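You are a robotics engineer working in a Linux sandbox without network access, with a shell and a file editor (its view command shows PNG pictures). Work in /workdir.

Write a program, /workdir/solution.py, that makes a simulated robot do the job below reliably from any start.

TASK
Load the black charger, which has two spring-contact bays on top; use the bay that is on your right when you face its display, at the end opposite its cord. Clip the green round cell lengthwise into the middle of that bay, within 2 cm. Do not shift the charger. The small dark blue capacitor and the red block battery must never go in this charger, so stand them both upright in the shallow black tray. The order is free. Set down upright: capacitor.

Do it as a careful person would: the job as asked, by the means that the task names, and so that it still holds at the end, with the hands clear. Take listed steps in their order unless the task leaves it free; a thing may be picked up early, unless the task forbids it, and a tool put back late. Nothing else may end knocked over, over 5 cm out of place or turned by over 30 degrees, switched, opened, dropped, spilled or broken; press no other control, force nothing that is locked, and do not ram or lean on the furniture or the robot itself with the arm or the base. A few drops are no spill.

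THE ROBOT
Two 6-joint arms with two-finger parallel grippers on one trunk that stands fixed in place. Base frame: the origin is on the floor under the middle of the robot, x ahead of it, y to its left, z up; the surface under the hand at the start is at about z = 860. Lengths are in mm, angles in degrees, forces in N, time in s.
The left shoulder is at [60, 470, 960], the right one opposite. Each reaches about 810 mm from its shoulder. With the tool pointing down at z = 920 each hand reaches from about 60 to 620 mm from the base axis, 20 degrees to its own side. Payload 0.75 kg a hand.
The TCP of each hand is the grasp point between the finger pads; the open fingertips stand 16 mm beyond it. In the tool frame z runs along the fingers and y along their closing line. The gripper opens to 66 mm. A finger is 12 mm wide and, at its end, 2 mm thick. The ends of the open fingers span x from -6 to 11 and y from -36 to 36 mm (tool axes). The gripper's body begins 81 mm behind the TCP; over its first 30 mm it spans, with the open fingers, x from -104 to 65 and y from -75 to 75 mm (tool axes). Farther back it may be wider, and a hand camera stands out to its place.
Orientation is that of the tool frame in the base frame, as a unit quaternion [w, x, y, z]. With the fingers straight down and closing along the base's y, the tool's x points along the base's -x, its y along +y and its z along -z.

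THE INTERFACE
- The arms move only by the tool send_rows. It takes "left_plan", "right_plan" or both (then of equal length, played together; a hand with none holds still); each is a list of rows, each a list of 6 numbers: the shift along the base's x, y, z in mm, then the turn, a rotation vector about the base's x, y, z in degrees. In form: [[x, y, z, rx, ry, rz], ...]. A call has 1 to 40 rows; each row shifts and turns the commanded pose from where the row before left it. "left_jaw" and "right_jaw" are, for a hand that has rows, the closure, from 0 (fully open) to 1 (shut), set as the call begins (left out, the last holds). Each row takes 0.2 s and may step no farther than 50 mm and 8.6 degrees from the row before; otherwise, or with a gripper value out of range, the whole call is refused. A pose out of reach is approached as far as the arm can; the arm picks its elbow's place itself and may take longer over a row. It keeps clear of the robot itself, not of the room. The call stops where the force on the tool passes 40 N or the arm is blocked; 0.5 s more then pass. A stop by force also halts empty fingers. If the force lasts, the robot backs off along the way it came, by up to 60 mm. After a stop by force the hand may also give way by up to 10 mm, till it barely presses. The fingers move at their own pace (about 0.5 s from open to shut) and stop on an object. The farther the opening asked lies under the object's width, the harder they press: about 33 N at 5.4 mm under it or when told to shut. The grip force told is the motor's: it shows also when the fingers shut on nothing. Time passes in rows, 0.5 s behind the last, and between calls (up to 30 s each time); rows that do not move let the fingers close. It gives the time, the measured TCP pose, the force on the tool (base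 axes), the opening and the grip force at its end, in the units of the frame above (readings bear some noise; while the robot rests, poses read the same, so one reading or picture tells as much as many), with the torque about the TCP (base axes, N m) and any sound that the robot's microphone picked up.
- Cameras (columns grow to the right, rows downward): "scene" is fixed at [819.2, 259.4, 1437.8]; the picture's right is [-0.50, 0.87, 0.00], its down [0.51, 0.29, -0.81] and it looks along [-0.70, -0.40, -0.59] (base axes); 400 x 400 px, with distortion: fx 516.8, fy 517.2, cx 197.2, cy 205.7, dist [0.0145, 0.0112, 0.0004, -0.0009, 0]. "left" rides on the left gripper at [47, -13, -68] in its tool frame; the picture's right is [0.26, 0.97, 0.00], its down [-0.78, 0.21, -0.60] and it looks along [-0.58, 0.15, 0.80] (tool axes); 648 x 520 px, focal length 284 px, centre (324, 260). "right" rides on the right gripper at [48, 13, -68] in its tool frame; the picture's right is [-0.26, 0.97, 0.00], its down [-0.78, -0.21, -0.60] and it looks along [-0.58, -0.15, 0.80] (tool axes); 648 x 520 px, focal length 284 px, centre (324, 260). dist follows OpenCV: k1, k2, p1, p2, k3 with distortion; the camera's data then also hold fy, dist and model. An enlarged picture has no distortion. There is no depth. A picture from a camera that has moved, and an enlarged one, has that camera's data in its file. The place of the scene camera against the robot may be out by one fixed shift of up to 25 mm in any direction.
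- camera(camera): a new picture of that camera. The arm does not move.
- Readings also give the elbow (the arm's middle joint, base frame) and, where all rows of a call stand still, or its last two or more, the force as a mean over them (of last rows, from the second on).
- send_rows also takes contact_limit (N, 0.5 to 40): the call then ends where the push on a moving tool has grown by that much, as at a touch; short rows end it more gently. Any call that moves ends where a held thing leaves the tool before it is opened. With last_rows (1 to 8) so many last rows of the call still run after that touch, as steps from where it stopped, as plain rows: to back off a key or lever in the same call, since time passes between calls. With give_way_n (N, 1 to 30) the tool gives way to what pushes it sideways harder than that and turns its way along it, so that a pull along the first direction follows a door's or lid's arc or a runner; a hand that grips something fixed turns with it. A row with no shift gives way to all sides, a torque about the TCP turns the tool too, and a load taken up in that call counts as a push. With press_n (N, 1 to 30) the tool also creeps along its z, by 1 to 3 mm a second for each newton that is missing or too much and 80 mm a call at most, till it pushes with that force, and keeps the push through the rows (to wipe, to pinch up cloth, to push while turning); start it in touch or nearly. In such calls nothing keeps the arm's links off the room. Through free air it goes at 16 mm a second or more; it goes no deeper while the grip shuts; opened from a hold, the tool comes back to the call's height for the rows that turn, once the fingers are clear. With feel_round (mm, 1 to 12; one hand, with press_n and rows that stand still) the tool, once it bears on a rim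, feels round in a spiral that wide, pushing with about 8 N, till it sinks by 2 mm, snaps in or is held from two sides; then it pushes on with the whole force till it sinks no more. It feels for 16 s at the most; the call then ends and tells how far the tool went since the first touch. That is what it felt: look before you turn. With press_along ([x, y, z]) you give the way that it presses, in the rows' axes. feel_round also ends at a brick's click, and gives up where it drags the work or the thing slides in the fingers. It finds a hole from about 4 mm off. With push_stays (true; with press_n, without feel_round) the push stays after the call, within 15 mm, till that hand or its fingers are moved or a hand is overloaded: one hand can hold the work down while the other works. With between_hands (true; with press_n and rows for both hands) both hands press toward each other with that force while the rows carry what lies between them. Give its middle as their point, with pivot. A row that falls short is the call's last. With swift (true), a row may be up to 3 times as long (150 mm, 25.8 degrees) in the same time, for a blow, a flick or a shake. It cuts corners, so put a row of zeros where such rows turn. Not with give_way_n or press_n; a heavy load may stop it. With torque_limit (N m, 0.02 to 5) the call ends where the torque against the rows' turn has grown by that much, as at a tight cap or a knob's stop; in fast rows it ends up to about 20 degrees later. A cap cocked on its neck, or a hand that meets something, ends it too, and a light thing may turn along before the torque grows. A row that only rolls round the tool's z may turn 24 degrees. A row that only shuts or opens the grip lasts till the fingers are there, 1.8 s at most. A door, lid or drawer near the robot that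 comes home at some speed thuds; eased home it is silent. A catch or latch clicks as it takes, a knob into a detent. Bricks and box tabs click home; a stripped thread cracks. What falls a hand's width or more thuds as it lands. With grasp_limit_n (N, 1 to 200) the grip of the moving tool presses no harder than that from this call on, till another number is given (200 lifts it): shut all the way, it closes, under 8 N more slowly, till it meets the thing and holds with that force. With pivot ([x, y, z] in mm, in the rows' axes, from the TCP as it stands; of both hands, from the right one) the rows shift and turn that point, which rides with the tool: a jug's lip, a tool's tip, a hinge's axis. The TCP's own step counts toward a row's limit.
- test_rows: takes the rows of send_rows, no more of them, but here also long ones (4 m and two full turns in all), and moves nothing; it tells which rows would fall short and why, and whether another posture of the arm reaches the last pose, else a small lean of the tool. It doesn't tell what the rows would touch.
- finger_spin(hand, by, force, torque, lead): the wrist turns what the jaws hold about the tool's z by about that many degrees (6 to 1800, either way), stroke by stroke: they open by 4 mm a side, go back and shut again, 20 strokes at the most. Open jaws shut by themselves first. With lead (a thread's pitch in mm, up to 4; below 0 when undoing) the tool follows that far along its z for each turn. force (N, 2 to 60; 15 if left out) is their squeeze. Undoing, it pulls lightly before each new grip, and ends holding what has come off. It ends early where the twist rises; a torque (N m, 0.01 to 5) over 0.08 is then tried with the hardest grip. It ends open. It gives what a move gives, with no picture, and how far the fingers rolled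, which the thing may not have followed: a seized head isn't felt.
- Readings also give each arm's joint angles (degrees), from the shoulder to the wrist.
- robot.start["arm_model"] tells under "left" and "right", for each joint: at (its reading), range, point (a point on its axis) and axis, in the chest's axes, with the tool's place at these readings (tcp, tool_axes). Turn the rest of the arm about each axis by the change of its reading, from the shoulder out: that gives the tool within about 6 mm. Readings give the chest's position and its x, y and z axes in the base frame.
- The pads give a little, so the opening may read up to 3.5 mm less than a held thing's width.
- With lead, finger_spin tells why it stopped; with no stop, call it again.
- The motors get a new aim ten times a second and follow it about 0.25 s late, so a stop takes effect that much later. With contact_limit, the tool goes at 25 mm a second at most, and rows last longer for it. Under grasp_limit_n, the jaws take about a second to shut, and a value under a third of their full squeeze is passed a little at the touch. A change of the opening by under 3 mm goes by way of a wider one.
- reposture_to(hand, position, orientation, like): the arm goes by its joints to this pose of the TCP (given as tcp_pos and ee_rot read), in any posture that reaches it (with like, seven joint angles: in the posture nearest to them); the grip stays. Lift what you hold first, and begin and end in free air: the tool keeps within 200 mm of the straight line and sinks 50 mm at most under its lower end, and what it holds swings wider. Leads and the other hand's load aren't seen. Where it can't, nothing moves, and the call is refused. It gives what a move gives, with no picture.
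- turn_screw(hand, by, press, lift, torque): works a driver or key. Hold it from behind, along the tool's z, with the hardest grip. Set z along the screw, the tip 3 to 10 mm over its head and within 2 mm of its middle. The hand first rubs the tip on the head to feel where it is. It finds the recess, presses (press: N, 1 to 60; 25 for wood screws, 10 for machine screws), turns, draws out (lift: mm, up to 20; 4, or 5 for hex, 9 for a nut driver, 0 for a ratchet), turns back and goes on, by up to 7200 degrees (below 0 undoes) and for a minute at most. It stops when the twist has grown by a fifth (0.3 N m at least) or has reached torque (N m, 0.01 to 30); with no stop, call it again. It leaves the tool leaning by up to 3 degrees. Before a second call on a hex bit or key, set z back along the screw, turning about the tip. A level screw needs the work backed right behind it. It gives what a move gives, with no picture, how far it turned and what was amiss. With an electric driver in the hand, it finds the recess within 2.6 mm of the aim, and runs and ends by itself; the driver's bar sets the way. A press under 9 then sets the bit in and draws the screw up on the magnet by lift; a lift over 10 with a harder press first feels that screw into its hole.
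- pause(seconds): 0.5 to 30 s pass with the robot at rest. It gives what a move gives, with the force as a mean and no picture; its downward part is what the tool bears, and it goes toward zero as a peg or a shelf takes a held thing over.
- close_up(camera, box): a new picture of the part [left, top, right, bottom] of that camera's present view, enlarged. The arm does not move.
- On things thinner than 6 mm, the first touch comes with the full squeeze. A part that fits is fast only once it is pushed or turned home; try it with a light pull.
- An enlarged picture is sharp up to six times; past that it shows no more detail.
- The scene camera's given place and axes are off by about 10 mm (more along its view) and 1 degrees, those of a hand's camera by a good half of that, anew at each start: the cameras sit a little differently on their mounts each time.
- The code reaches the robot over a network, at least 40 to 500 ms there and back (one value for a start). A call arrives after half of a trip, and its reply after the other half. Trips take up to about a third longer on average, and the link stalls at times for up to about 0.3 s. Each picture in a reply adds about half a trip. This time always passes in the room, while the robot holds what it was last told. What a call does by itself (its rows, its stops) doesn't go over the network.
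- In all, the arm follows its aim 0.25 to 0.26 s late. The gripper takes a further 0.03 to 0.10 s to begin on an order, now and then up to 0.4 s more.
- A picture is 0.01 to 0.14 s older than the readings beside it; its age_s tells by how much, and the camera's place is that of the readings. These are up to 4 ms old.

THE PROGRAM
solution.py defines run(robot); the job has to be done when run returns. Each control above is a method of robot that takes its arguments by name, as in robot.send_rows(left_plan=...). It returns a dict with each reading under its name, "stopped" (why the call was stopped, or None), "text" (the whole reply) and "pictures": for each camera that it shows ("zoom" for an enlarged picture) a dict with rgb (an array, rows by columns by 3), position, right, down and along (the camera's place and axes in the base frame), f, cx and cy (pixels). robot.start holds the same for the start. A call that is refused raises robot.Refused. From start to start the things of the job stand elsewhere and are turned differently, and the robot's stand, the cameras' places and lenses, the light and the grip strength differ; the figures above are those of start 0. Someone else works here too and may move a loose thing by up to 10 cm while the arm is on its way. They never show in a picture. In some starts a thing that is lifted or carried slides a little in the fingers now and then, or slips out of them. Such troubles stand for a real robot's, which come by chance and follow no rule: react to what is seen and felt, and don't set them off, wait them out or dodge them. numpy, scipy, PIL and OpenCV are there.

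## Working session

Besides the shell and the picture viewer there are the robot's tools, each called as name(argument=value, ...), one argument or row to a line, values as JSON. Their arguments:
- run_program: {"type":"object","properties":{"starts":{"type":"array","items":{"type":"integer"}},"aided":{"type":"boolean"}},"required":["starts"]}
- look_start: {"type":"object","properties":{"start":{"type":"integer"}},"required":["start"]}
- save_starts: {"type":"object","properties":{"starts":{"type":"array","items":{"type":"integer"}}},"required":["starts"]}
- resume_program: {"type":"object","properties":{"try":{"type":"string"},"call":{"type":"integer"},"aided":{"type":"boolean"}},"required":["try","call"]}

Start 0 reads:
time_s: 0.0
left_tcp_pos: [276.6, 87.2, 1059.5]
left_ee_rot: [-0.004, 0.001, 1.0, 0.005]
left_force: [-1.1, 0.8, 0.1]
left_torque: [-0.03, 0.0, 0.02]
left_grip_width: 66.0
left_grip_force: 0.2
left_joint angles: [60.5, 16.8, 0.0, 67.6, 0.1, 96.3, 60.3]
left_elbow: [131.3, 342.5, 1230.5]
right_tcp_pos: [318.2, -156.2, 1060.0]
right_ee_rot: [-0.004, -0.001, 1.0, -0.004]
right_force: [-0.2, 0.0, -0.1]
right_torque: [0.0, 0.03, -0.03]
right_grip_width: 66.1
right_grip_force: 0.0
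right_joint angles: [50.5, 9.6, 0.0, 77.7, 0.1, 93.3, 50.4]
right_elbow: [127.5, -383.8, 1244.0]
chest position: [-0.0, 0.1, 959.9]
chest axes: [[1.0, 0.0, 0.0], [0.0, 1.0, 0.0], [0.0, 0.0, 1.0]]
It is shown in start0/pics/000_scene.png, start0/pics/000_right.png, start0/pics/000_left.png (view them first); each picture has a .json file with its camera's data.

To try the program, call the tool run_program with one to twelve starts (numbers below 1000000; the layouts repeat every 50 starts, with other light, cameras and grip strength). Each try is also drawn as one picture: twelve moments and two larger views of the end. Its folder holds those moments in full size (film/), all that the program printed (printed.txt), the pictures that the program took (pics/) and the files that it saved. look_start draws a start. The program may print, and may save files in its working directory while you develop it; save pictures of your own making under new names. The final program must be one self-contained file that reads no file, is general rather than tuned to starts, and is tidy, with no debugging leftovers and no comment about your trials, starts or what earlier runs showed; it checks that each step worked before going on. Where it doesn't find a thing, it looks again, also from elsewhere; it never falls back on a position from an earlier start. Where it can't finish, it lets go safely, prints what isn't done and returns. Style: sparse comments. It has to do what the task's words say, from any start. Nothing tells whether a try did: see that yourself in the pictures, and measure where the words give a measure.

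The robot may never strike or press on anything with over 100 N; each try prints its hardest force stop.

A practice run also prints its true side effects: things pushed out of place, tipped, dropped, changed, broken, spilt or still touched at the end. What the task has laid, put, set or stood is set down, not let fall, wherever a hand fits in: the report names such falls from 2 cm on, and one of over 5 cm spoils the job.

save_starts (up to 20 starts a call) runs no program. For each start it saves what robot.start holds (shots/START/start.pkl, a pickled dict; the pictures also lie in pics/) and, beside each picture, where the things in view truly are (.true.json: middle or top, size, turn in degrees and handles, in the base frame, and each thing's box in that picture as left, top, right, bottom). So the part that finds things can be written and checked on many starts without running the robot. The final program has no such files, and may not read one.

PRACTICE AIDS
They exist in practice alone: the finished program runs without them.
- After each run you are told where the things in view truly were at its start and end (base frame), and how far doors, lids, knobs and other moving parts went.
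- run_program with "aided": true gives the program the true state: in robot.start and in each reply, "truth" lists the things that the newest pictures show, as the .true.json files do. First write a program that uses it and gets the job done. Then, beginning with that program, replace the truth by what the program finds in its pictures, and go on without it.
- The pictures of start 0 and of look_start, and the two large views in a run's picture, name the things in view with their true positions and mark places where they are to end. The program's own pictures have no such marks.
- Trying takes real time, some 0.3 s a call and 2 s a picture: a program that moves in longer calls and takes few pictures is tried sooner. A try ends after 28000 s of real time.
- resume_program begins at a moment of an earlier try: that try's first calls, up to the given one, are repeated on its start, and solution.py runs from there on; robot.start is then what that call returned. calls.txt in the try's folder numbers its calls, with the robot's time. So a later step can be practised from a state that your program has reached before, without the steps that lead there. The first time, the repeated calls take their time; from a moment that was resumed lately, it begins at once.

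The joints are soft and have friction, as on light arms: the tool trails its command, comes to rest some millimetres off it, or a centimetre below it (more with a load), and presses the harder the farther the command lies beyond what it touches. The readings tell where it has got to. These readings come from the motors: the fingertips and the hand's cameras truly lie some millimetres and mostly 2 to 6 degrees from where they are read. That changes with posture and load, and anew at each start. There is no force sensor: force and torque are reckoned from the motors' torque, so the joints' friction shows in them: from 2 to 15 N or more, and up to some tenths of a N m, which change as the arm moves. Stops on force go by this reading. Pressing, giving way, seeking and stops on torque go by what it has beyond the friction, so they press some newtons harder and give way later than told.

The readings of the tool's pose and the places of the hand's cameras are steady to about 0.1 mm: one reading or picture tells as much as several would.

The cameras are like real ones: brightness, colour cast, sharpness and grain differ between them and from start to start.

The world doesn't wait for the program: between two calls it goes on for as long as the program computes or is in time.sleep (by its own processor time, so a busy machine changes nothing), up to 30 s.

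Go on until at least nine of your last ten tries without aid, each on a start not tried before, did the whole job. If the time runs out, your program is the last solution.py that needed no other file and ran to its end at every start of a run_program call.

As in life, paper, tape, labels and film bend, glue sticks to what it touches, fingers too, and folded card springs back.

```bash
cd /workdir; ls -laR . | head -50; cat start0/pics/*.json; nproc; python3 -V; pip list 2>/dev/null
```

```text
.:
total 16
drwxr-xr-x  4 agent agent 4096 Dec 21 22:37 .
drwxr-xr-x 22 root  root  4096 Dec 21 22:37 ..
drwxr-xr-x  2 agent agent 4096 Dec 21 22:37 pics
drwxr-xr-x  3 agent agent 4096 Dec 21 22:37 start0

./pics:
total 8
drwxr-xr-x 2 agent agent 4096 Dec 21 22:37 .
drwxr-xr-x 4 agent agent 4096 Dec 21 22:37 ..

./start0:
total 12
drwxr-xr-x 3 agent agent 4096 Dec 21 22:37 .
drwxr-xr-x 4 agent agent 4096 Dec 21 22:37 ..
drwxr-xr-x 2 agent agent 4096 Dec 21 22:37 pics

./start0/pics:
total 1068
drwxr-xr-x 2 agent agent   4096 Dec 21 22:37 .
drwxr-xr-x 3 agent agent   4096 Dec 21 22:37 ..
-rw-r--r-- 1 agent agent    193 Jan  1  1970 000_left.json
-rw-r--r-- 1 agent agent 422349 Jan  1  1970 000_left.png
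-rw-r--r-- 1 agent agent    198 Jan  1  1970 000_right.json
-rw-r--r-- 1 agent agent 432816 Jan  1  1970 000_right.png
-rw-r--r-- 1 agent agent    274 Jan  1  1970 000_scene.json
-rw-r--r-- 1 agent agent 211326 Jan  1  1970 000_scene.png
{"position": [229.5, 74.4, 1128.0], "right": [-0.2542, 0.9671, 0.0112], "down": [0.78, 0.1981, 0.5936], "along": [0.5719, 0.1596, -0.8046], "f": 284.5, "cx": 324.0, "cy": 260.0, "age_s": 0.034}{"position": [271.7, -142.4, 1128.0], "right": [0.2544, 0.9671, -0.0089], "down": [0.7805, -0.1997, 0.5925], "along": [0.5712, -0.1577, -0.8055], "f": 284.5, "cx": 324.0, "cy": 260.0, "age_s": 0.03}{"position": [819.2, 259.4, 1437.8], "right": [-0.4994, 0.8663, 0.0], "down": [0.5095, 0.2937, -0.8088], "along": [-0.7007, -0.4039, -0.5881], "f": 516.8, "cx": 197.2, "cy": 205.7, "fy": 517.2, "dist": [0.0145, 0.0112, 0.0004, -0.0009, 0], "model": "radial", "age_s": 0.044}2
Python 3.13.15
```

View /workdir/start0/pics/000_scene.png

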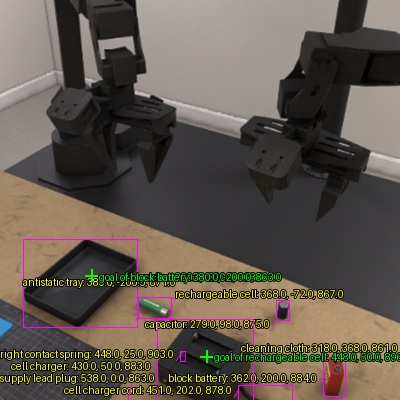

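View /workdir/start0/pics/000_right.png

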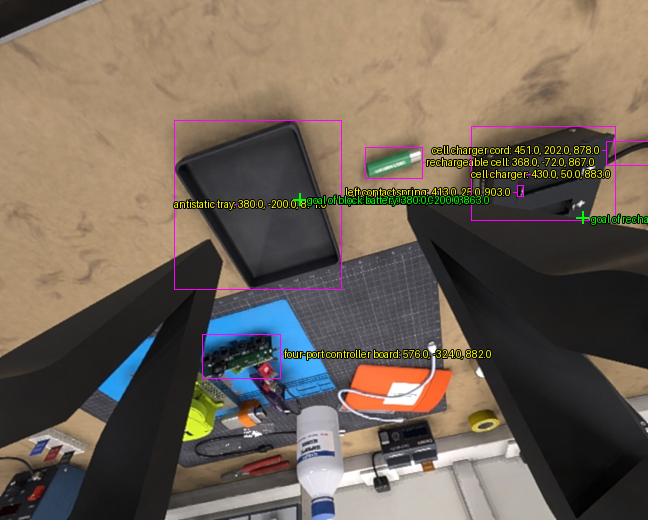

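View /workdir/start0/pics/000_left.png

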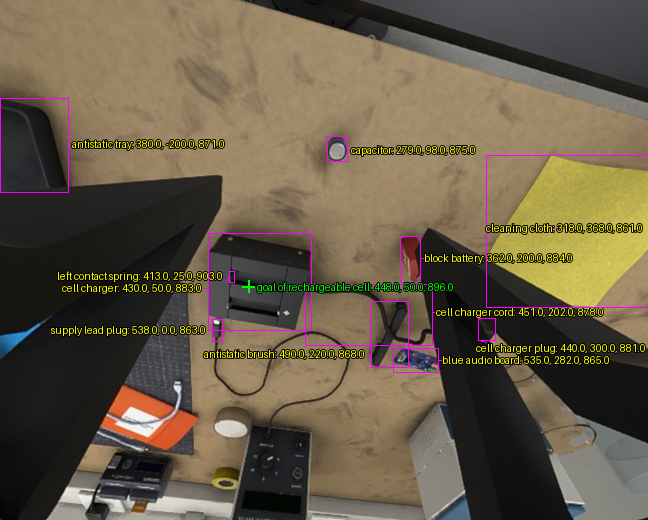

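save_starts(
  starts=[0,1,2,3,4,5,6,7,8,9,10,11,12,13,14,15,16,17,18,19],
)

```text
shots/0: start.pkl, pics/000_scene.true.json, pics/000_right.true.json, pics/000_left.true.json
shots/1: start.pkl, pics/000_scene.true.json, pics/000_right.true.json, pics/000_left.true.json
shots/2: start.pkl, pics/000_scene.true.json, pics/000_right.true.json, pics/000_left.true.json
shots/3: start.pkl, pics/000_scene.true.json, pics/000_right.true.json, pics/000_left.true.json
shots/4: start.pkl, pics/000_scene.true.json, pics/000_right.true.json, pics/000_left.true.json
shots/5: start.pkl, pics/000_scene.true.json, pics/000_right.true.json, pics/000_left.true.json
shots/6: start.pkl, pics/000_scene.true.json, pics/000_right.true.json, pics/000_left.true.json
shots/7: start.pkl, pics/000_scene.true.json, pics/000_right.true.json, pics/000_left.true.json
shots/8: start.pkl, pics/000_scene.true.json, pics/000_right.true.json, pics/000_left.true.json
shots/9: start.pkl, pics/000_scene.true.json, pics/000_right.true.json, pics/000_left.true.json
shots/10: start.pkl, pics/000_scene.true.json, pics/000_right.true.json, pics/000_left.true.json
shots/11: start.pkl, pics/000_scene.true.json, pics/000_right.true.json, pics/000_left.true.json
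shots/12: start.pkl, pics/000_scene.true.json, pics/000_right.true.json, pics/000_left.true.json
shots/13: start.pkl, pics/000_scene.true.json, pics/000_right.true.json, pics/000_left.true.json
shots/14: start.pkl, pics/000_scene.true.json, pics/000_right.true.json, pics/000_left.true.json
shots/15: start.pkl, pics/000_scene.true.json, pics/000_right.true.json, pics/000_left.true.json
shots/16: start.pkl, pics/000_scene.true.json, pics/000_right.true.json, pics/000_left.true.json
shots/17: start.pkl, pics/000_scene.true.json, pics/000_right.true.json, pics/000_left.true.json
shots/18: start.pkl, pics/000_scene.true.json, pics/000_right.true.json, pics/000_left.true.json
shots/19: start.pkl, pics/000_scene.true.json, pics/000_right.true.json, pics/000_left.true.json
```

```bash
cd /workdir; ls -R shots | head -30; cat shots/0/pics/*.true.json; python3 -c "
import numpy, scipy, cv2, PIL; print(numpy.__version__, scipy.__version__, cv2.__version__, PIL.__version__)"; python3 -c "import matplotlib"; python3 -c "import torch"; python3 -c "import sklearn"; free -g; which gcc g++
```

```text
shots:
0
1
10
11
12
13
14
15
16
17
18
19
2
3
4
5
6
7
8
9

shots/0:
pics
start.pkl

shots/0/pics:
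000_left.json
000_left.png
000_left.true.json
{"time_s": 0.0, "things": [{"name": "rechargeable cell", "centre": [368.0, -72.0, 867.0], "size": [14.0, 50.0, 14.0], "yaw": 0.0, "tilt": 0, "foot_top_z": [860.0, 874.0]}, {"name": "right charger bay", "top": [448.0, 50.0, 896.0], "size": [17.0, 53.0], "yaw": 0.0}, {"name": "capacitor", "centre": [279.0, 98.0, 875.0], "size": [15.0, 15.0, 31.0], "yaw": 64.0, "tilt": 0, "foot_top_z": [860.0, 891.0], "box": [327, 136, 347, 161]}, {"name": "antistatic tray", "top": [380.0, -200.0, 863.0], "size": [142.0, 102.0], "yaw": 0.0}, {"name": "block battery", "centre": [362.0, 200.0, 884.0], "size": [26.0, 18.0, 48.0], "yaw": 26.0, "tilt": 0, "foot_top_z": [860.0, 908.0], "box": [400, 236, 420, 282]}, {"name": "antistatic tray", "centre": [380.0, -200.0, 871.0], "size": [150.0, 110.0, 22.0], "yaw": 0.0, "tilt": 0, "foot_top_z": [860.0, 882.0], "box": [0, 98, 68, 192]}, {"name": "left contact spring", "centre": [413.0, 25.0, 903.0], "moves": "slides", "axis": [0.0, -1.0, 0.0], "now": -0.0, "shut_open": [0.0, 3.0], "box": [229, 271, 234, 282]}, {"name": "cell charger", "centre": [430.0, 50.0, 883.0], "size": [84.0, 96.0, 46.0], "yaw": 0.0, "tilt": 0, "foot_top_z": [860.0, 906.0], "box": [208, 233, 311, 330]}, {"name": "right contact spring", "centre": [448.0, 25.0, 903.0], "moves": "slides", "axis": [0.0, -1.0, 0.0], "now": -0.0, "shut_open": [0.0, 3.0]}, {"name": "cell charger cord", "centre": [451.0, 202.0, 878.0], "corners": [[486.0, 254.0, 877.0], [440.0, 271.0, 894.0], [430.0, 101.0, 874.0], [430.0, 101.0, 874.0]], "top_z": 901.0, "box": [305, 284, 432, 345]}, {"name": "antistatic brush", "centre": [490.0, 220.0, 868.0], "size": [110.0, 12.0, 17.0], "yaw": 0.0, "tilt": 0, "foot_top_z": [860.0, 877.0], "box": [371, 301, 408, 367]}, {"name":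 "cell charger plug", "centre": [440.0, 300.0, 881.0], "size": [36.0, 40.0, 43.0], "yaw": 0.0, "tilt": 2, "foot_top_z": [859.0, 904.0], "box": [478, 318, 495, 340]}, {"name": "supply lead plug", "centre": [538.0, 0.0, 863.0], "size": [12.0, 7.0, 38.0], "yaw": -90.0, "tilt": 90, "foot_top_z": [860.0, 867.0], "box": [212, 319, 222, 341]}, {"name": "cleaning cloth", "centre": [318.0, 368.0, 861.0], "corners": [[400.0, 295.0, 861.0], [389.0, 452.0, 861.0], [232.0, 443.0, 861.0], [243.0, 286.0, 861.0]], "top_z": 863.0, "box": [486, 155, 648, 307]}, {"name": "four-port controller board", "centre": [576.0, -324.0, 882.0], "size": [103.0, 65.0, 37.0], "yaw": -90.0, "tilt": 0, "foot_top_z": [864.0, 901.0]}, {"name": "blue audio board", "centre": [535.0, 282.0, 865.0], "size": [65.0, 32.0, 10.0], "yaw": -98.0, "tilt": 0, "foot_top_z": [860.0, 870.0], "box": [393, 348, 438, 372]}]}{"time_s": 0.0, "things": [{"name": "rechargeable cell", "centre": [368.0, -72.0, 867.0], "size": [14.0, 50.0, 14.0], "yaw": 0.0, "tilt": 0, "foot_top_z": [860.0, 874.0], "box": [365, 147, 422, 178]}, {"name": "right charger bay", "top": [448.0, 50.0, 896.0], "size": [17.0, 53.0], "yaw": 0.0}, {"name": "capacitor", "centre": [279.0, 98.0, 875.0], "size": [15.0, 15.0, 31.0], "yaw": 64.0, "tilt": 0, "foot_top_z": [860.0, 891.0]}, {"name": "antistatic tray", "top": [380.0, -200.0, 863.0], "size": [142.0, 102.0], "yaw": 0.0}, {"name": "block battery", "centre": [362.0, 200.0, 884.0], "size": [26.0, 18.0, 48.0], "yaw": 26.0, "tilt": 0, "foot_top_z": [860.0, 908.0]}, {"name": "antistatic tray", "centre": [380.0, -200.0, 871.0], "size": [150.0, 110.0, 22.0], "yaw": 0.0, "tilt": 0, "foot_top_z": [860.0, 882.0], "box": [174, 120, 341, 289]}, {"name": "left contact spring", "centre": [413.0, 25.0, 903.0], "moves":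 "slides", "axis": [0.0, -1.0, 0.0], "now": -0.0, "shut_open": [0.0, 3.0], "box": [517, 185, 523, 196]}, {"name": "cell charger", "centre": [430.0, 50.0, 883.0], "size": [84.0, 96.0, 46.0], "yaw": 0.0, "tilt": 0, "foot_top_z": [860.0, 906.0], "box": [471, 126, 615, 220]}, {"name": "right contact spring", "centre": [448.0, 25.0, 903.0], "moves": "slides", "axis": [0.0, -1.0, 0.0], "now": -0.0, "shut_open": [0.0, 3.0]}, {"name": "cell charger cord", "centre": [451.0, 202.0, 878.0], "corners": [[486.0, 254.0, 877.0], [440.0, 271.0, 894.0], [430.0, 101.0, 874.0], [430.0, 101.0, 874.0]], "top_z": 901.0, "box": [606, 141, 648, 165]}, {"name": "antistatic brush", "centre": [490.0, 220.0, 868.0], "size": [110.0, 12.0, 17.0], "yaw": 0.0, "tilt": 0, "foot_top_z": [860.0, 877.0]}, {"name": "cell charger plug", "centre": [440.0, 300.0, 881.0], "size": [36.0, 40.0, 43.0], "yaw": 0.0, "tilt": 2, "foot_top_z": [859.0, 904.0]}, {"name": "supply lead plug", "centre": [538.0, 0.0, 863.0], "size": [12.0, 7.0, 38.0], "yaw": -90.0, "tilt": 90, "foot_top_z": [860.0, 867.0]}, {"name": "cleaning cloth", "centre": [318.0, 368.0, 861.0], "corners": [[400.0, 295.0, 861.0], [389.0, 452.0, 861.0], [232.0, 443.0, 861.0], [243.0, 286.0, 861.0]], "top_z": 863.0}, {"name": "four-port controller board", "centre": [576.0, -324.0, 882.0], "size": [103.0, 65.0, 37.0], "yaw": -90.0, "tilt": 0, "foot_top_z": [864.0, 901.0], "box": [202, 334, 280, 378]}, {"name": "blue audio board", "centre": [535.0, 282.0, 865.0], "size": [65.0, 32.0, 10.0], "yaw": -98.0, "tilt": 0, "foot_top_z": [860.0, 870.0]}]}{"time_s": 0.0, "things": [{"name": "rechargeable cell", "centre": [368.0, -72.0, 867.0], "size": [14.0, 50.0, 14.0], "yaw": 0.0, "tilt": 0, "foot_top_z": [860.0, 874.0], "box": [138, 297, 171, 318]}, {"name": "right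 charger bay", "top": [448.0, 50.0, 896.0], "size": [17.0, 53.0], "yaw": 0.0}, {"name": "capacitor", "centre": [279.0, 98.0, 875.0], "size": [15.0, 15.0, 31.0], "yaw": 64.0, "tilt": 0, "foot_top_z": [860.0, 891.0], "box": [276, 300, 289, 320]}, {"name": "antistatic tray", "top": [380.0, -200.0, 863.0], "size": [142.0, 102.0], "yaw": 0.0}, {"name": "block battery", "centre": [362.0, 200.0, 884.0], "size": [26.0, 18.0, 48.0], "yaw": 26.0, "tilt": 0, "foot_top_z": [860.0, 908.0], "box": [323, 357, 345, 396]}, {"name": "antistatic tray", "centre": [380.0, -200.0, 871.0], "size": [150.0, 110.0, 22.0], "yaw": 0.0, "tilt": 0, "foot_top_z": [860.0, 882.0], "box": [23, 239, 137, 327]}, {"name": "left contact spring", "centre": [413.0, 25.0, 903.0], "moves": "slides", "axis": [0.0, -1.0, 0.0], "now": -0.0, "shut_open": [0.0, 3.0]}, {"name": "cell charger", "centre": [430.0, 50.0, 883.0], "size": [84.0, 96.0, 46.0], "yaw": 0.0, "tilt": 0, "foot_top_z": [860.0, 906.0], "box": [157, 319, 253, 413]}, {"name": "right contact spring", "centre": [448.0, 25.0, 903.0], "moves": "slides", "axis": [0.0, -1.0, 0.0], "now": -0.0, "shut_open": [0.0, 3.0], "box": [180, 351, 185, 361]}, {"name": "cell charger cord", "centre": [451.0, 202.0, 878.0], "corners": [[486.0, 254.0, 877.0], [440.0, 271.0, 894.0], [430.0, 101.0, 874.0], [430.0, 101.0, 874.0]], "top_z": 901.0, "box": [238, 385, 292, 413]}, {"name": "antistatic brush", "centre": [490.0, 220.0, 868.0], "size": [110.0, 12.0, 17.0], "yaw": 0.0, "tilt": 0, "foot_top_z": [860.0, 877.0]}, {"name": "cell charger plug", "centre": [440.0, 300.0, 881.0], "size": [36.0, 40.0, 43.0], "yaw": 0.0, "tilt": 2, "foot_top_z": [859.0, 904.0]}, {"name": "supply lead plug", "centre": [538.0, 0.0, 863.0], "size": [12.0, 7.0, 38.0], "yaw": -90.0, "tilt": 90, "foot_top_z":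 [860.0, 867.0], "box": [126, 408, 137, 413]}, {"name": "cleaning cloth", "centre": [318.0, 368.0, 861.0], "corners": [[400.0, 295.0, 861.0], [389.0, 452.0, 861.0], [232.0, 443.0, 861.0], [243.0, 286.0, 861.0]], "top_z": 863.0, "box": [400, 396, 405, 413]}, {"name": "four-port controller board", "centre": [576.0, -324.0, 882.0], "size": [103.0, 65.0, 37.0], "yaw": -90.0, "tilt": 0, "foot_top_z": [864.0, 901.0]}, {"name": "blue audio board", "centre": [535.0, 282.0, 865.0], "size": [65.0, 32.0, 10.0], "yaw": -98.0, "tilt": 0, "foot_top_z": [860.0, 870.0]}]}2.3.5 1.16.1 4.12.0 12.3.0
               total        used        free      shared  buff/cache   available
Mem:               3           0           3           0           0           3
Swap:              0           0           0Traceback (most recent call last):
  File "<string>", line 1, in <module>
    import matplotlib
ModuleNotFoundError: No module named 'matplotlib'
Traceback (most recent call last):
  File "<string>", line 1, in <module>
    import torch
ModuleNotFoundError: No module named 'torch'
Traceback (most recent call last):
  File "<string>", line 1, in <module>
    import sklearn
ModuleNotFoundError: No module named 'sklearn'
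which: no gcc in (/usr/local/sbin:/usr/local/bin:/usr/sbin:/usr/bin:/sbin:/bin)
which: no g++ in (/usr/local/sbin:/usr/local/bin:/usr/sbin:/usr/bin:/sbin:/bin)
```

save_starts(
  starts=[20,21,22,23,24,25,26,27,28,29,30,31,32,33,34,35,36,37,38,39],
)

```text
shots/20: start.pkl, pics/000_scene.true.json, pics/000_right.true.json, pics/000_left.true.json
shots/21: start.pkl, pics/000_scene.true.json, pics/000_right.true.json, pics/000_left.true.json
shots/22: start.pkl, pics/000_scene.true.json, pics/000_right.true.json, pics/000_left.true.json
shots/23: start.pkl, pics/000_scene.true.json, pics/000_right.true.json, pics/000_left.true.json
shots/24: start.pkl, pics/000_scene.true.json, pics/000_right.true.json, pics/000_left.true.json
shots/25: start.pkl, pics/000_scene.true.json, pics/000_right.true.json, pics/000_left.true.json
shots/26: start.pkl, pics/000_scene.true.json, pics/000_right.true.json, pics/000_left.true.json
shots/27: start.pkl, pics/000_scene.true.json, pics/000_right.true.json, pics/000_left.true.json
shots/28: start.pkl, pics/000_scene.true.json, pics/000_right.true.json, pics/000_left.true.json
shots/29: start.pkl, pics/000_scene.true.json, pics/000_right.true.json, pics/000_left.true.json
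shots/30: start.pkl, pics/000_scene.true.json, pics/000_right.true.json, pics/000_left.true.json
shots/31: start.pkl, pics/000_scene.true.json, pics/000_right.true.json, pics/000_left.true.json
shots/32: start.pkl, pics/000_scene.true.json, pics/000_right.true.json, pics/000_left.true.json
shots/33: start.pkl, pics/000_scene.true.json, pics/000_right.true.json, pics/000_left.true.json
shots/34: start.pkl, pics/000_scene.true.json, pics/000_right.true.json, pics/000_left.true.json
shots/35: start.pkl, pics/000_scene.true.json, pics/000_right.true.json, pics/000_left.true.json
shots/36: start.pkl, pics/000_scene.true.json, pics/000_right.true.json, pics/000_left.true.json
shots/37: start.pkl, pics/000_scene.true.json, pics/000_right.true.json, pics/000_left.true.json
shots/38: start.pkl, pics/000_scene.true.json, pics/000_right.true.json, pics/000_left.true.json
shots/39: start.pkl, pics/000_scene.true.json, pics/000_right.true.json, pics/000_left.true.json
```

```bash
cd /workdir; mkdir -p dev; cat > dev/summ.py <<'E'
import json,pickle,glob,os
import numpy as np
ss=sorted(int(os.path.basename(p)) for p in glob.glob('shots/*'))
for s in ss:
    t=json.load(open(f'shots/{s}/pics/000_left.true.json'))
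    d=pickle.load(open(f'shots/{s}/start.pkl','rb'))
    print('---',s,d['left_tcp_pos'],d['right_tcp_pos'])
    for th in t['things']:
        n=th['name']
        if n in('rechargeable cell','capacitor','block battery','cell charger','right charger bay','antistatic tray','right contact spring','left charger bay'):
            if n=='antistatic tray' and 'top' in th: continue
            print('   ',n,th.get('centre',th.get('top')),th.get('size'),th.get('yaw'),th.get('tilt'))
E
python3 dev/summ.py | head -170; python3 -c "
import pickle
d=pickle.load(open('shots/0/start.pkl','rb'))
for k,v in d.items():
    if k=='pictures': print({c:{kk:(vv if kk!='rgb' else vv.shape) for kk,vv in p.items()} for c,p in v.items()})
    else: print(k,repr(v))
"
```

```text
--- 0 [276.6, 87.2, 1059.5] [318.2, -156.2, 1060.0]
    rechargeable cell [368.0, -72.0, 867.0] [14.0, 50.0, 14.0] 0.0 0
    right charger bay [448.0, 50.0, 896.0] [17.0, 53.0] 0.0 None
    capacitor [279.0, 98.0, 875.0] [15.0, 15.0, 31.0] 64.0 0
    block battery [362.0, 200.0, 884.0] [26.0, 18.0, 48.0] 26.0 0
    antistatic tray [380.0, -200.0, 871.0] [150.0, 110.0, 22.0] 0.0 0
    cell charger [430.0, 50.0, 883.0] [84.0, 96.0, 46.0] 0.0 0
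    right contact spring [448.0, 25.0, 903.0] None None None
--- 1 [269.3, 107.6, 1092.3] [323.2, -144.7, 1059.3]
    rechargeable cell [330.0, -137.0, 867.0] [14.0, 50.0, 14.0] 0.0 0
    right charger bay [498.0, 50.0, 896.0] [17.0, 53.0] 0.0 None
    capacitor [420.0, 139.0, 875.0] [15.0, 15.0, 31.0] -126.0 0
    block battery [390.0, 232.0, 884.0] [26.0, 18.0, 48.0] -89.0 0
    antistatic tray [430.0, -200.0, 871.0] [150.0, 110.0, 22.0] 0.0 0
    cell charger [480.0, 50.0, 883.0] [84.0, 96.0, 46.0] 0.0 0
--- 2 [273.0, 97.6, 1059.9] [262.8, -123.1, 1088.4]
    rechargeable cell [272.0, -95.0, 867.0] [14.0, 50.0, 14.0] 0.0 0
    right charger bay [448.0, 50.0, 896.0] [17.0, 53.0] 0.0 None
    capacitor [343.0, 130.0, 875.0] [15.0, 15.0, 31.0] -89.0 0
    block battery [295.0, 262.0, 884.0] [26.0, 18.0, 48.0] -139.0 0
    cell charger [430.0, 50.0, 883.0] [84.0, 96.0, 46.0] 0.0 0
    antistatic tray [380.0, -200.0, 871.0] [150.0, 110.0, 22.0] 0.0 0
--- 3 [286.6, 44.9, 1058.6] [295.6, -195.5, 1140.3]
    rechargeable cell [330.0, -194.0, 867.0] [14.0, 50.0, 14.0] 0.0 0
    right charger bay [498.0, 0.0, 896.0] [17.0, 53.0] 0.0 None
    capacitor [407.0, 81.0, 875.0] [15.0, 15.0, 31.0] -173.0 0
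    block battery [330.0, 209.0, 884.0] [26.0, 18.0, 48.0] 96.0 0
    cell charger [480.0, 0.0, 883.0] [84.0, 96.0, 46.0] 0.0 0
    antistatic tray [430.0, -250.0, 871.0] [150.0, 110.0, 22.0] 0.0 0
--- 4 [258.9, 131.4, 1103.4] [273.2, -96.7, 1059.6]
    rechargeable cell [345.0, -18.0, 867.0] [14.0, 50.0, 14.0] 0.0 0
    right charger bay [498.0, 50.0, 896.0] [17.0, 53.0] 0.0 None
    capacitor [424.0, 177.0, 875.0] [15.0, 15.0, 31.0] -88.0 0
    block battery [383.0, 264.0, 884.0] [26.0, 18.0, 48.0] 73.0 0
    antistatic tray [430.0, -200.0, 871.0] [150.0, 110.0, 22.0] 0.0 0
    cell charger [480.0, 50.0, 883.0] [84.0, 96.0, 46.0] 0.0 0
--- 5 [280.8, 72.6, 1059.2] [359.0, -215.3, 1060.8]
    rechargeable cell [318.0, -140.0, 867.0] [14.0, 50.0, 14.0] 0.0 0
    right charger bay [448.0, 0.0, 896.0] [17.0, 53.0] 0.0 None
    capacitor [440.0, 116.0, 875.0] [15.0, 15.0, 31.0] -25.0 0
    block battery [295.0, 198.0, 884.0] [26.0, 18.0, 48.0] 110.0 0
    antistatic tray [380.0, -250.0, 871.0] [150.0, 110.0, 22.0] 0.0 0
    cell charger [430.0, 0.0, 883.0] [84.0, 96.0, 46.0] 0.0 0
    right contact spring [448.0, -25.0, 903.0] None None None
--- 6 [272.6, 99.5, 1082.1] [258.9, -131.3, 1112.6]
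    rechargeable cell [295.0, -157.0, 867.0] [14.0, 50.0, 14.0] 0.0 0
    right charger bay [448.0, 0.0, 896.0] [17.0, 53.0] 0.0 None
    capacitor [411.0, 113.0, 875.0] [15.0, 15.0, 31.0] 53.0 0
    block battery [259.0, 218.0, 884.0] [26.0, 18.0, 48.0] 20.0 0
    cell charger [430.0, 0.0, 883.0] [84.0, 96.0, 46.0] 0.0 0
    antistatic tray [380.0, -250.0, 871.0] [150.0, 110.0, 22.0] 0.0 0
--- 7 [290.0, 203.8, 1127.7] [277.2, -84.2, 1058.9]
    rechargeable cell [371.0, 0.0, 867.0] [14.0, 50.0, 14.0] 0.0 0
    right charger bay [448.0, 100.0, 896.0] [17.0, 53.0] 0.0 None
    capacitor [365.0, 222.0, 875.0] [15.0, 15.0, 31.0] 58.0 0
    block battery [311.0, 251.0, 884.0] [26.0, 18.0, 48.0] 145.0 0
    antistatic tray [380.0, -150.0, 871.0] [150.0, 110.0, 22.0] 0.0 0
    cell charger [430.0, 100.0, 883.0] [84.0, 96.0, 46.0] 0.0 0
--- 8 [319.1, 154.0, 1060.2] [324.6, -141.5, 1058.9]
    rechargeable cell [337.0, 51.0, 867.0] [14.0, 50.0, 14.0] 0.0 0
    right charger bay [448.0, 50.0, 896.0] [17.0, 53.0] 0.0 None
    capacitor [221.0, 134.0, 875.0] [15.0, 15.0, 31.0] 25.0 0
    block battery [272.0, 215.0, 884.0] [26.0, 18.0, 48.0] 150.0 0
    antistatic tray [380.0, -200.0, 871.0] [150.0, 110.0, 22.0] 0.0 0
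    cell charger [430.0, 50.0, 883.0] [84.0, 96.0, 46.0] 0.0 0
    right contact spring [448.0, 25.0, 903.0] None None None
--- 9 [281.6, 70.5, 1059.5] [345.9, -235.5, 1060.4]
    rechargeable cell [392.0, -119.0, 867.0] [14.0, 50.0, 14.0] 0.0 0
    right charger bay [498.0, 0.0, 896.0] [17.0, 53.0] 0.0 None
    capacitor [459.0, 125.0, 875.0] [15.0, 15.0, 31.0] -2.0 0
    block battery [422.0, 214.0, 884.0] [26.0, 18.0, 48.0] -89.0 0
    antistatic tray [430.0, -250.0, 871.0] [150.0, 110.0, 22.0] 0.0 0
    cell charger [480.0, 0.0, 883.0] [84.0, 96.0, 46.0] 0.0 0
--- 10 [348.7, 231.6, 1059.8] [284.2, -56.9, 1058.3]
    rechargeable cell [419.0, -15.0, 867.0] [14.0, 50.0, 14.0] 0.0 0
    right charger bay [448.0, 100.0, 896.0] [17.0, 53.0] 0.0 None
    capacitor [405.0, 191.0, 875.0] [15.0, 15.0, 31.0] 61.0 0
    block battery [420.0, 431.0, 884.0] [26.0, 18.0, 48.0] -23.0 0
    antistatic tray [380.0, -150.0, 871.0] [150.0, 110.0, 22.0] 0.0 0
    cell charger [430.0, 100.0, 883.0] [84.0, 96.0, 46.0] 0.0 0
--- 11 [276.4, 88.6, 1059.0] [295.0, -196.3, 1099.0]
    rechargeable cell [455.0, -101.0, 867.0] [14.0, 50.0, 14.0] 0.0 0
    right charger bay [448.0, 0.0, 896.0] [17.0, 53.0] 0.0 None
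    capacitor [293.0, 85.0, 875.0] [15.0, 15.0, 31.0] -87.0 0
    block battery [305.0, 155.0, 884.0] [26.0, 18.0, 48.0] -147.0 0
    cell charger [430.0, 0.0, 883.0] [84.0, 96.0, 46.0] 0.0 0
    antistatic tray [380.0, -250.0, 871.0] [150.0, 110.0, 22.0] 0.0 0
    right contact spring [448.0, -25.0, 903.0] None None None
--- 12 [270.4, 104.8, 1059.6] [299.4, -189.4, 1086.3]
    rechargeable cell [262.0, -145.0, 867.0] [14.0, 50.0, 14.0] 0.0 0
    right charger bay [448.0, 0.0, 896.0] [17.0, 53.0] 0.0 None
    capacitor [436.0, 113.0, 875.0] [15.0, 15.0, 31.0] 14.0 0
    block battery [443.0, 302.0, 884.0] [26.0, 18.0, 48.0] -24.0 0
    antistatic tray [380.0, -250.0, 871.0] [150.0, 110.0, 22.0] 0.0 0
    cell charger [430.0, 0.0, 883.0] [84.0, 96.0, 46.0] 0.0 0
--- 13 [309.1, 173.2, 1098.3] [325.6, -139.0, 1058.9]
    rechargeable cell [353.0, 22.0, 867.0] [14.0, 50.0, 14.0] 0.0 0
    right charger bay [448.0, 50.0, 896.0] [17.0, 53.0] 0.0 None
    capacitor [339.0, 91.0, 875.0] [15.0, 15.0, 31.0] -123.0 0
    block battery [271.0, 260.0, 884.0] [26.0, 18.0, 48.0] 76.0 0
    antistatic tray [380.0, -200.0, 871.0] [150.0, 110.0, 22.0] 0.0 0
    cell charger [430.0, 50.0, 883.0] [84.0, 96.0, 46.0] 0.0 0
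--- 14 [329.0, 131.6, 1059.5] [273.4, -96.9, 1079.1]
    rechargeable cell [364.0, 63.0, 867.0] [14.0, 50.0, 14.0] 0.0 0
    right charger bay [448.0, 50.0, 896.0] [17.0, 53.0] 0.0 None
    capacitor [243.0, 108.0, 875.0] [15.0, 15.0, 31.0] -45.0 0
    block battery [257.0, 210.0, 884.0] [26.0, 18.0, 48.0] 106.0 0
    cell charger [430.0, 50.0, 883.0] [84.0, 96.0, 46.0] 0.0 0
    antistatic tray [380.0, -200.0, 871.0] [150.0, 110.0, 22.0] 0.0 0
--- 15 [271.8, 102.2, 1059.7] [352.6, -225.1, 1059.8]
    rechargeable cell [321.0, -70.0, 867.0] [14.0, 50.0, 14.0] 0.0 0
    right charger bay [498.0, 0.0, 896.0] [17.0, 53.0] 0.0 None
    capacitor [429.0, 101.0, 875.0] [15.0, 15.0, 31.0] 2.0 0
    block battery [339.0, 179.0, 884.0] [26.0, 18.0, 48.0] -104.0 0
    antistatic tray [430.0, -250.0, 871.0] [150.0, 110.0, 22.0] 0.0 0
    cell charger [480.0, 0.0, 883.0] [84.0, 96.0, 46.0] 0.0 0
    right contact spring [498.0, -25.0, 903.0] None None None
--- 16 [378.0, 235.1, 1059.0] [273.8, -95.4, 1095.0]
    rechargeable cell [264.0, -14.0, 867.0] [14.0, 50.0, 14.0] 0.0 0
    right charger bay [448.0, 100.0, 896.0] [17.0, 53.0] 0.0 None
    capacitor [263.0, 219.0, 875.0] [15.0, 15.0, 31.0] -34.0 0
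    block battery [293.0, 296.0, 884.0] [26.0, 18.0, 48.0] -83.0 0
    cell charger [430.0, 100.0, 883.0] [84.0, 96.0, 46.0] 0.0 0
    right contact spring [448.0, 75.0, 903.0] None None None
    antistatic tray [380.0, -150.0, 871.0] [150.0, 110.0, 22.0] 0.0 0
--- 17 [275.5, 91.4, 1083.3] [325.7, -139.9, 1059.5]
    rechargeable cell [309.0, -16.0, 867.0] [14.0, 50.0, 14.0] 0.0 0
    right charger bay [448.0, 50.0, 896.0] [17.0, 53.0] 0.0 None
    capacitor [389.0, 139.0, 875.0] [15.0, 15.0, 31.0] 65.0 0
    block battery [404.0, 222.0, 884.0] [26.0, 18.0, 48.0] -36.0 0
    antistatic tray [380.0, -200.0, 871.0] [150.0, 110.0, 22.0] 0.0 0
    cell charger [430.0, 50.0, 883.0] [84.0, 96.0, 46.0] 0.0 0
--- 18 [317.2, 158.5, 1083.7] [268.8, -108.5, 1116.9]
    rechargeable cell [395.0, -59.0, 867.0] [14.0, 50.0, 14.0] 0.0 0
    right charger bay [448.0, 50.0, 896.0] [17.0, 53.0] 0.0 None
    capacitor [261.0, 110.0, 875.0] [15.0, 15.0, 31.0] 105.0 0
    block battery [342.0, 217.0, 884.0] [26.0, 18.0, 48.0] 116.0 0
    cell charger [430.0, 50.0, 883.0] [84.0, 96.0, 46.0] 0.0 0
    antistatic tray [380.0, -200.0, 871.0] [150.0, 110.0, 22.0] 0.0 0
--- 19 [308.1, 175.2, 1118.6] [276.0, -88.6, 1059.5]
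    rechargeable cell [318.0, 4.0, 867.0] [14.0, 50.0, 14.0] 0.0 0
    right charger bay [498.0, 100.0, 896.0] [17.0, 53.0] 0.0 None
    capacitor [447.0, 179.0, 875.0] [15.0, 15.0, 31.0] -178.0 0
    block battery [339.0, 277.0, 884.0] [26.0, 18.0, 48.0] 117.0 0
    antistatic tray [430.0, -150.0, 871.0] [150.0, 110.0, 22.0] 0.0 0
    cell charger [480.0, 100.0, 883.0] [84.0, 96.0, 46.0] 0.0 0
--- 20 [351.6, 227.4, 1060.3] [274.4, -94.0, 1059.5]
    rechargeable cell [307.0, -48.0, 867.0] [14.0, 50.0, 14.0] 0.0 0
    right charger bay [448.0, 100.0, 896.0] [17.0, 53.0] 0.0 None
    capacitor [330.0, 227.0, 875.0] [15.0, 15.0, 31.0] -174.0 0
    block battery [398.0, 267.0, 884.0] [26.0, 18.0, 48.0] 114.0 0
    antistatic tray [380.0, -150.0, 871.0] [150.0, 110.0, 22.0] 0.0 0
    cell charger [430.0, 100.0, 883.0] [84.0, 96.0, 46.0] 0.0 0
--- 21 [275.1, 92.4, 1107.1] [303.3, -183.4, 1130.4]
    rechargeable cell [309.0, -126.0, 867.0] [14.0, 50.0, 14.0] 0.0 0
    right charger bay [448.0, 0.0, 896.0] [17.0, 53.0] 0.0 None
    capacitor [315.0, 98.0, 875.0] [15.0, 15.0, 31.0] -94.0 0
    block battery [397.0, 154.0, 884.0] [26.0, 18.0, 48.0] -73.0 0
    antistatic tray [380.0, -250.0, 871.0] [150.0, 110.0, 22.0] 0.0 0
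    cell charger [430.0, 0.0, 883.0] [84.0, 96.0, 46.0] 0.0 0
    right contact spring [448.0, -25.0, 903.0] None None None
--- 22 [272.7, 100.5, 1058.6] [296.3, -194.9, 1120.0]
    rechargeable cell [363.0, -39.0, 867.0] [14.0, 50.0, 14.0] 0.0 0
    right charger bay [448.0, 0.0, 896.0] [17.0, 53.0] 0.0 None
    capacitor [419.0, 94.0, 875.0] [15.0, 15.0, 31.0] 10.0 0
    block battery [390.0, 184.0, 884.0] [26.0, 18.0, 48.0] -94.0 0
    cell charger [430.0, 0.0, 883.0] [84.0, 96.0, 46.0] 0.0 0
    antistatic tray [380.0, -250.0, 871.0] [150.0, 110.0, 22.0] 0.0 0
--- 23 [281.6, 70.3, 1059.3] [288.9, -205.0, 1130.7]
    rechargeable cell [298.0, -113.0, 867.0] [14.0, 50.0, 14.0] 0.0 0
stopped None
text 'time_s: 0.0\nleft_tcp_pos: [276.6, 87.2, 1059.5]\nleft_ee_rot: [-0.004, 0.001, 1.0, 0.005]\nleft_force: [-1.1, 0.8, 0.1]\nleft_torque: [-0.03, 0.0, 0.02]\nleft_grip_width: 66.0\nleft_grip_force: 0.2\nleft_joint angles: [60.5, 16.8, 0.0, 67.6, 0.1, 96.3, 60.3]\nleft_elbow: [131.3, 342.5, 1230.5]\nright_tcp_pos: [318.2, -156.2, 1060.0]\nright_ee_rot: [-0.004, -0.001, 1.0, -0.004]\nright_force: [-0.2, 0.0, -0.1]\nright_torque: [0.0, 0.03, -0.03]\nright_grip_width: 66.1\nright_grip_force: 0.0\nright_joint angles: [50.5, 9.6, 0.0, 77.7, 0.1, 93.3, 50.4]\nright_elbow: [127.5, -383.8, 1244.0]\nchest position: [-0.0, 0.1, 959.9]\nchest axes: [[1.0, 0.0, 0.0], [0.0, 1.0, 0.0], [0.0, 0.0, 1.0]]'
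time_s 0.0
left_tcp_pos [276.6, 87.2, 1059.5]
left_ee_rot [-0.004, 0.001, 1.0, 0.005]
left_force [-1.1, 0.8, 0.1]
left_torque [-0.03, 0.0, 0.02]
left_grip_width 66.0
left_grip_force 0.2
left_joint angles [60.5, 16.8, 0.0, 67.6, 0.1, 96.3, 60.3]
left_elbow [131.3, 342.5, 1230.5]
right_tcp_pos [318.2, -156.2, 1060.0]
right_ee_rot [-0.004, -0.001, 1.0, -0.004]
right_force [-0.2, 0.0, -0.1]
right_torque [0.0, 0.03, -0.03]
right_grip_width 66.1
right_grip_force 0.0
right_joint angles [50.5, 9.6, 0.0, 77.7, 0.1, 93.3, 50.4]
right_elbow [127.5, -383.8, 1244.0]
chest position [-0.0, 0.1, 959.9]
chest axes [[1.0, 0.0, 0.0], [0.0, 1.0, 0.0], [0.0, 0.0, 1.0]]
{'scene': {'position': array([ 819.2,  259.4, 1437.8]), 'right': array([-0.4994,  0.8663,  0.    ]), 'down': array([ 0.5095,  0.2937, -0.8088]), 'along': array([-0.7007, -0.4039, -0.5881]), 'f': 516.8, 'cx': 197.2, 'cy': 205.7, 'fy': 517.2, 'dist': array([ 0.0145,  0.0112,  0.0004, -0.0009,  0.    ]), 'model': 'radial', 'age_s': 0.044, 'rgb': (400, 400, 3)}, 'right': {'position': array([ 271.7, -142.4, 1128. ]), 'right': array([ 0.2544,  0.9671, -0.0089]), 'down': array([ 0.7805, -0.1997,  0.5925]), 'along': array([ 0.5712, -0.1577, -0.8055]), 'f': 284.5, 'cx': 324.0, 'cy': 260.0, 'age_s': 0.03, 'rgb': (520, 648, 3)}, 'left': {'position': array([ 229.5,   74.4, 1128. ]), 'right': array([-0.2542,  0.9671,  0.0112]), 'down': array([0.78  , 0.1981, 0.5936]), 'along': array([ 0.5719,  0.1596, -0.8046]), 'f': 284.5, 'cx': 324.0, 'cy': 260.0, 'age_s': 0.034, 'rgb': (520, 648, 3)}}
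arm_model {'left': {'at': [60.47, 16.8, 0.0, 67.61, 0.11, 96.3, 60.33], 'range': [[-175.0, 175.0], [-104.0, 70.0], [0.0, 0.0], [2.0, 178.0], [-175.0, 175.0], [-105.0, 126.0], [-175.0, 175.0]], 'point': [[60.0, 470.0, -48.0], [60.0, 470.0, 0.0], [60.0, 470.0, 0.0], [130.8, 344.9, 270.0], [229.0, 171.7, 289.5], [278.0, 85.1, 299.2], [277.2, 86.2, 194.5]], 'axis': [[0.0, 0.0, -1.0], [0.8701, 0.4929, 0.0], [0.0, 0.0, 0.0], [0.8701, 0.4929, 0.0], [-0.4905, 0.866, -0.0974], [0.8702, 0.4927, -0.0019], [0.0078, -0.0098, 0.9999]], 'slides': [False, False, False, False, False, False, False], 'tcp': [276.5, 87.1, 99.5], 'tool_axes': [[-1.0, 0.0018, 0.007], [0.0019, 1.0, 0.0098], [-0.007, 0.0098, -0.9999]]}, 'right': {'at': [50.49, 9.64, 0.0, 77.73, 0.11, 93.28, 50.38], 'range': [[-175.0, 175.0], [-104.0, 70.0], [0.0, 0.0], [2.0, 178.0], [-175.0, 175.0], [-105.0, 126.0], [-175.0, 175.0]], 'point': [[60.0, -470.0, -48.1], [60.0, -470.0, 0.0], [60.0, -470.0, 0.0], [129.3, -385.9, 285.8], [256.4, -231.8, 295.0], [320.0, -154.7, 299.6], [319.0, -155.5, 194.8]], 'axis': [[0.0, 0.0, 1.0], [-0.7715, 0.6362, 0.0], [0.0, 0.0, 0.0], [-0.7715, 0.6362, 0.0], [0.6355, 0.7707, 0.0459], [-0.7716, 0.6361, 0.002], [-0.0088, -0.0075, -0.9999]], 'slides': [False, False, False, False, False, False, False], 'tcp': [318.3, -156.2, 99.8], 'tool_axes': [[-1.0, -0.0013, 0.008], [-0.0014, 1.0, -0.0075], [-0.008, -0.0075, -0.9999]]}}Exception ignored on flushing sys.stdout:
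BrokenPipeError: [Errno 32] Broken pipe
```

```bash
cd /workdir; cat > dev/mont.py <<'E'
import pickle,sys,numpy as np,cv2
cam=sys.argv[1]; ss=[int(x) for x in sys.argv[2].split(',')]; nc=int(sys.argv[3])
ims=[]
for s in ss:
    d=pickle.load(open(f'shots/{s}/start.pkl','rb'))
    im=d['pictures'][cam]['rgb'][:,:,::-1].copy()
    cv2.putText(im,str(s),(5,20),0,0.7,(0,255,255),2)
    ims.append(im)
while len(ims)%nc: ims.append(ims[0]*0)
cv2.imwrite(sys.argv[4],np.vstack([np.hstack(ims[i:i+nc]) for i in range(0,len(ims),nc)]))
E
python3 dev/mont.py scene 0,1,2,3,4,5,6,7,8,9,10,11 4 dev/m1.png; python3 dev/mont.py left 0,1,2,3,4,5 3 dev/m2.png;  python3 dev/mont.py right 0,1,2,3,4,5 3 dev/m3.png
cat > dev/summ2.py <<'E'
import json,pickle,glob,os,collections
import numpy as np
ss=sorted(int(os.path.basename(p)) for p in glob.glob('shots/*'))
names=collections.Counter()
for s in ss:
    T={}
    for c in('left','right','scene'):
        for th in json.load(open(f'shots/{s}/pics/000_{c}.true.json'))['things']:
            if 'centre' in th or 'corners' in th: T[th['name']]=th
    names.update(T.keys())
    f=lambda n:'%4d %4d %4d'%(*T[n]['centre'][:2],T[n]['yaw'])
    print(s,'|',' | '.join(f(n) for n in('cell charger','antistatic tray','rechargeable cell','capacitor','block battery')), set(tuple(T[n]['size']) for n in ('rechargeable cell','capacitor','block battery')).__len__(), T['cell charger']['centre'][2])
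print(names)
E
python3 dev/summ2.py
```

```text
0 |  430   50    0 |  380 -200    0 |  368  -72    0 |  279   98   64 |  362  200   26 3 883.0
1 |  480   50    0 |  430 -200    0 |  330 -137    0 |  420  139 -126 |  390  232  -89 3 883.0
2 |  430   50    0 |  380 -200    0 |  272  -95    0 |  343  130  -89 |  295  262 -139 3 883.0
3 |  480    0    0 |  430 -250    0 |  330 -194    0 |  407   81 -173 |  330  209   96 3 883.0
4 |  480   50    0 |  430 -200    0 |  345  -18    0 |  424  177  -88 |  383  264   73 3 883.0
5 |  430    0    0 |  380 -250    0 |  318 -140    0 |  440  116  -25 |  295  198  110 3 883.0
6 |  430    0    0 |  380 -250    0 |  295 -157    0 |  411  113   53 |  259  218   20 3 883.0
7 |  430  100    0 |  380 -150    0 |  371    0    0 |  365  222   58 |  311  251  145 3 883.0
8 |  430   50    0 |  380 -200    0 |  337   51    0 |  221  134   25 |  272  215  150 3 883.0
9 |  480    0    0 |  430 -250    0 |  392 -119    0 |  459  125   -2 |  422  214  -89 3 883.0
10 |  430  100    0 |  380 -150    0 |  419  -15    0 |  405  191   61 |  420  431  -23 3 883.0
11 |  430    0    0 |  380 -250    0 |  455 -101    0 |  293   85  -87 |  305  155 -147 3 883.0
12 |  430    0    0 |  380 -250    0 |  262 -145    0 |  436  113   14 |  443  302  -24 3 883.0
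13 |  430   50    0 |  380 -200    0 |  353   22    0 |  339   91 -123 |  271  260   76 3 883.0
14 |  430   50    0 |  380 -200    0 |  364   63    0 |  243  108  -45 |  257  210  106 3 883.0
15 |  480    0    0 |  430 -250    0 |  321  -70    0 |  429  101    2 |  339  179 -104 3 883.0
16 |  430  100    0 |  380 -150    0 |  264  -14    0 |  263  219  -34 |  293  296  -83 3 883.0
17 |  430   50    0 |  380 -200    0 |  309  -16    0 |  389  139   65 |  404  222  -36 3 883.0
18 |  430   50    0 |  380 -200    0 |  395  -59    0 |  261  110  105 |  342  217  116 3 883.0
19 |  480  100    0 |  430 -150    0 |  318    4    0 |  447  179 -178 |  339  277  117 3 883.0
20 |  430  100    0 |  380 -150    0 |  307  -48    0 |  330  227 -174 |  398  267  114 3 883.0
21 |  430    0    0 |  380 -250    0 |  309 -126    0 |  315   98  -94 |  397  154  -73 3 883.0
22 |  430    0    0 |  380 -250    0 |  363  -39    0 |  419   94   10 |  390  184  -94 3 883.0
23 |  430    0    0 |  380 -250    0 |  298 -113    0 |  346   60   -9 |  330  216  103 3 883.0
24 |  430  100    0 |  380 -150    0 |  311   73    0 |  420  209  143 |  298  304  -21 3 883.0
25 |  430   50    0 |  380 -200    0 |  323  -46    0 |  211  162   72 |  427  353   -2 3 883.0
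26 |  430   50    0 |  380 -200    0 |  335   50    0 |  438  179   53 |  328  202 -153 3 883.0
27 |  430   50    0 |  380 -200    0 |  452  -97    0 |  240  160 -130 |  298  256   72 3 883.0
28 |  430    0    0 |  380 -250    0 |  318  -61    0 |  279  123    4 |  392  167   13 3 883.0
29 |  480    0    0 |  430 -250    0 |  409  -27    0 |  444   92  164 |  403  224  179 3 883.0
30 |  430  100    0 |  380 -150    0 |  279    2    0 |  426  187 -172 |  361  291   86 3 883.0
31 |  430   50    0 |  380 -200    0 |  318  -82    0 |  256  101  108 |  380  218  102 3 883.0
32 |  430   50    0 |  380 -200    0 |  253  -46    0 |  331   70 -133 |  270  227  -26 3 883.0
33 |  480   50    0 |  430 -200    0 |  490  -93    0 |  412   50 -147 |  425  229  -87 3 883.0
34 |  480  100    0 |  430 -150    0 |  412   88    0 |  406  144 -114 |  406  257   47 3 883.0
35 |  430    0    0 |  380 -250    0 |  332  -73    0 |  254   83  152 |  299  154  140 3 883.0
36 |  430   50    0 |  380 -200    0 |  305  -93    0 |  303  133   81 |  288  214  -20 3 883.0
37 |  430  100    0 |  380 -150    0 |  309  -51    0 |  306  128   16 |  384  284 -136 3 883.0
38 |  480    0    0 |  430 -250    0 |  381  -19    0 |  285  124  125 |  359  157  165 3 883.0
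39 |  430  100    0 |  380 -150    0 |  249  -20    0 |  351  119   80 |  427  417 -118 3 883.0
Counter({'rechargeable cell': 40, 'capacitor': 40, 'block battery': 40, 'antistatic tray': 40, 'cell charger': 40, 'cell charger cord': 40, 'antistatic brush': 40, 'cleaning cloth': 40, 'cell charger plug': 39, 'supply lead plug': 39, 'blue audio board': 35, 'four-port controller board': 30, 'supply lead': 23, 'left contact spring': 21, 'right contact spring': 16, 'fan push switch': 16, 'lab beaker': 9, 'printed fan bracket': 4, 'ultrasonic bath power switch': 2})
```

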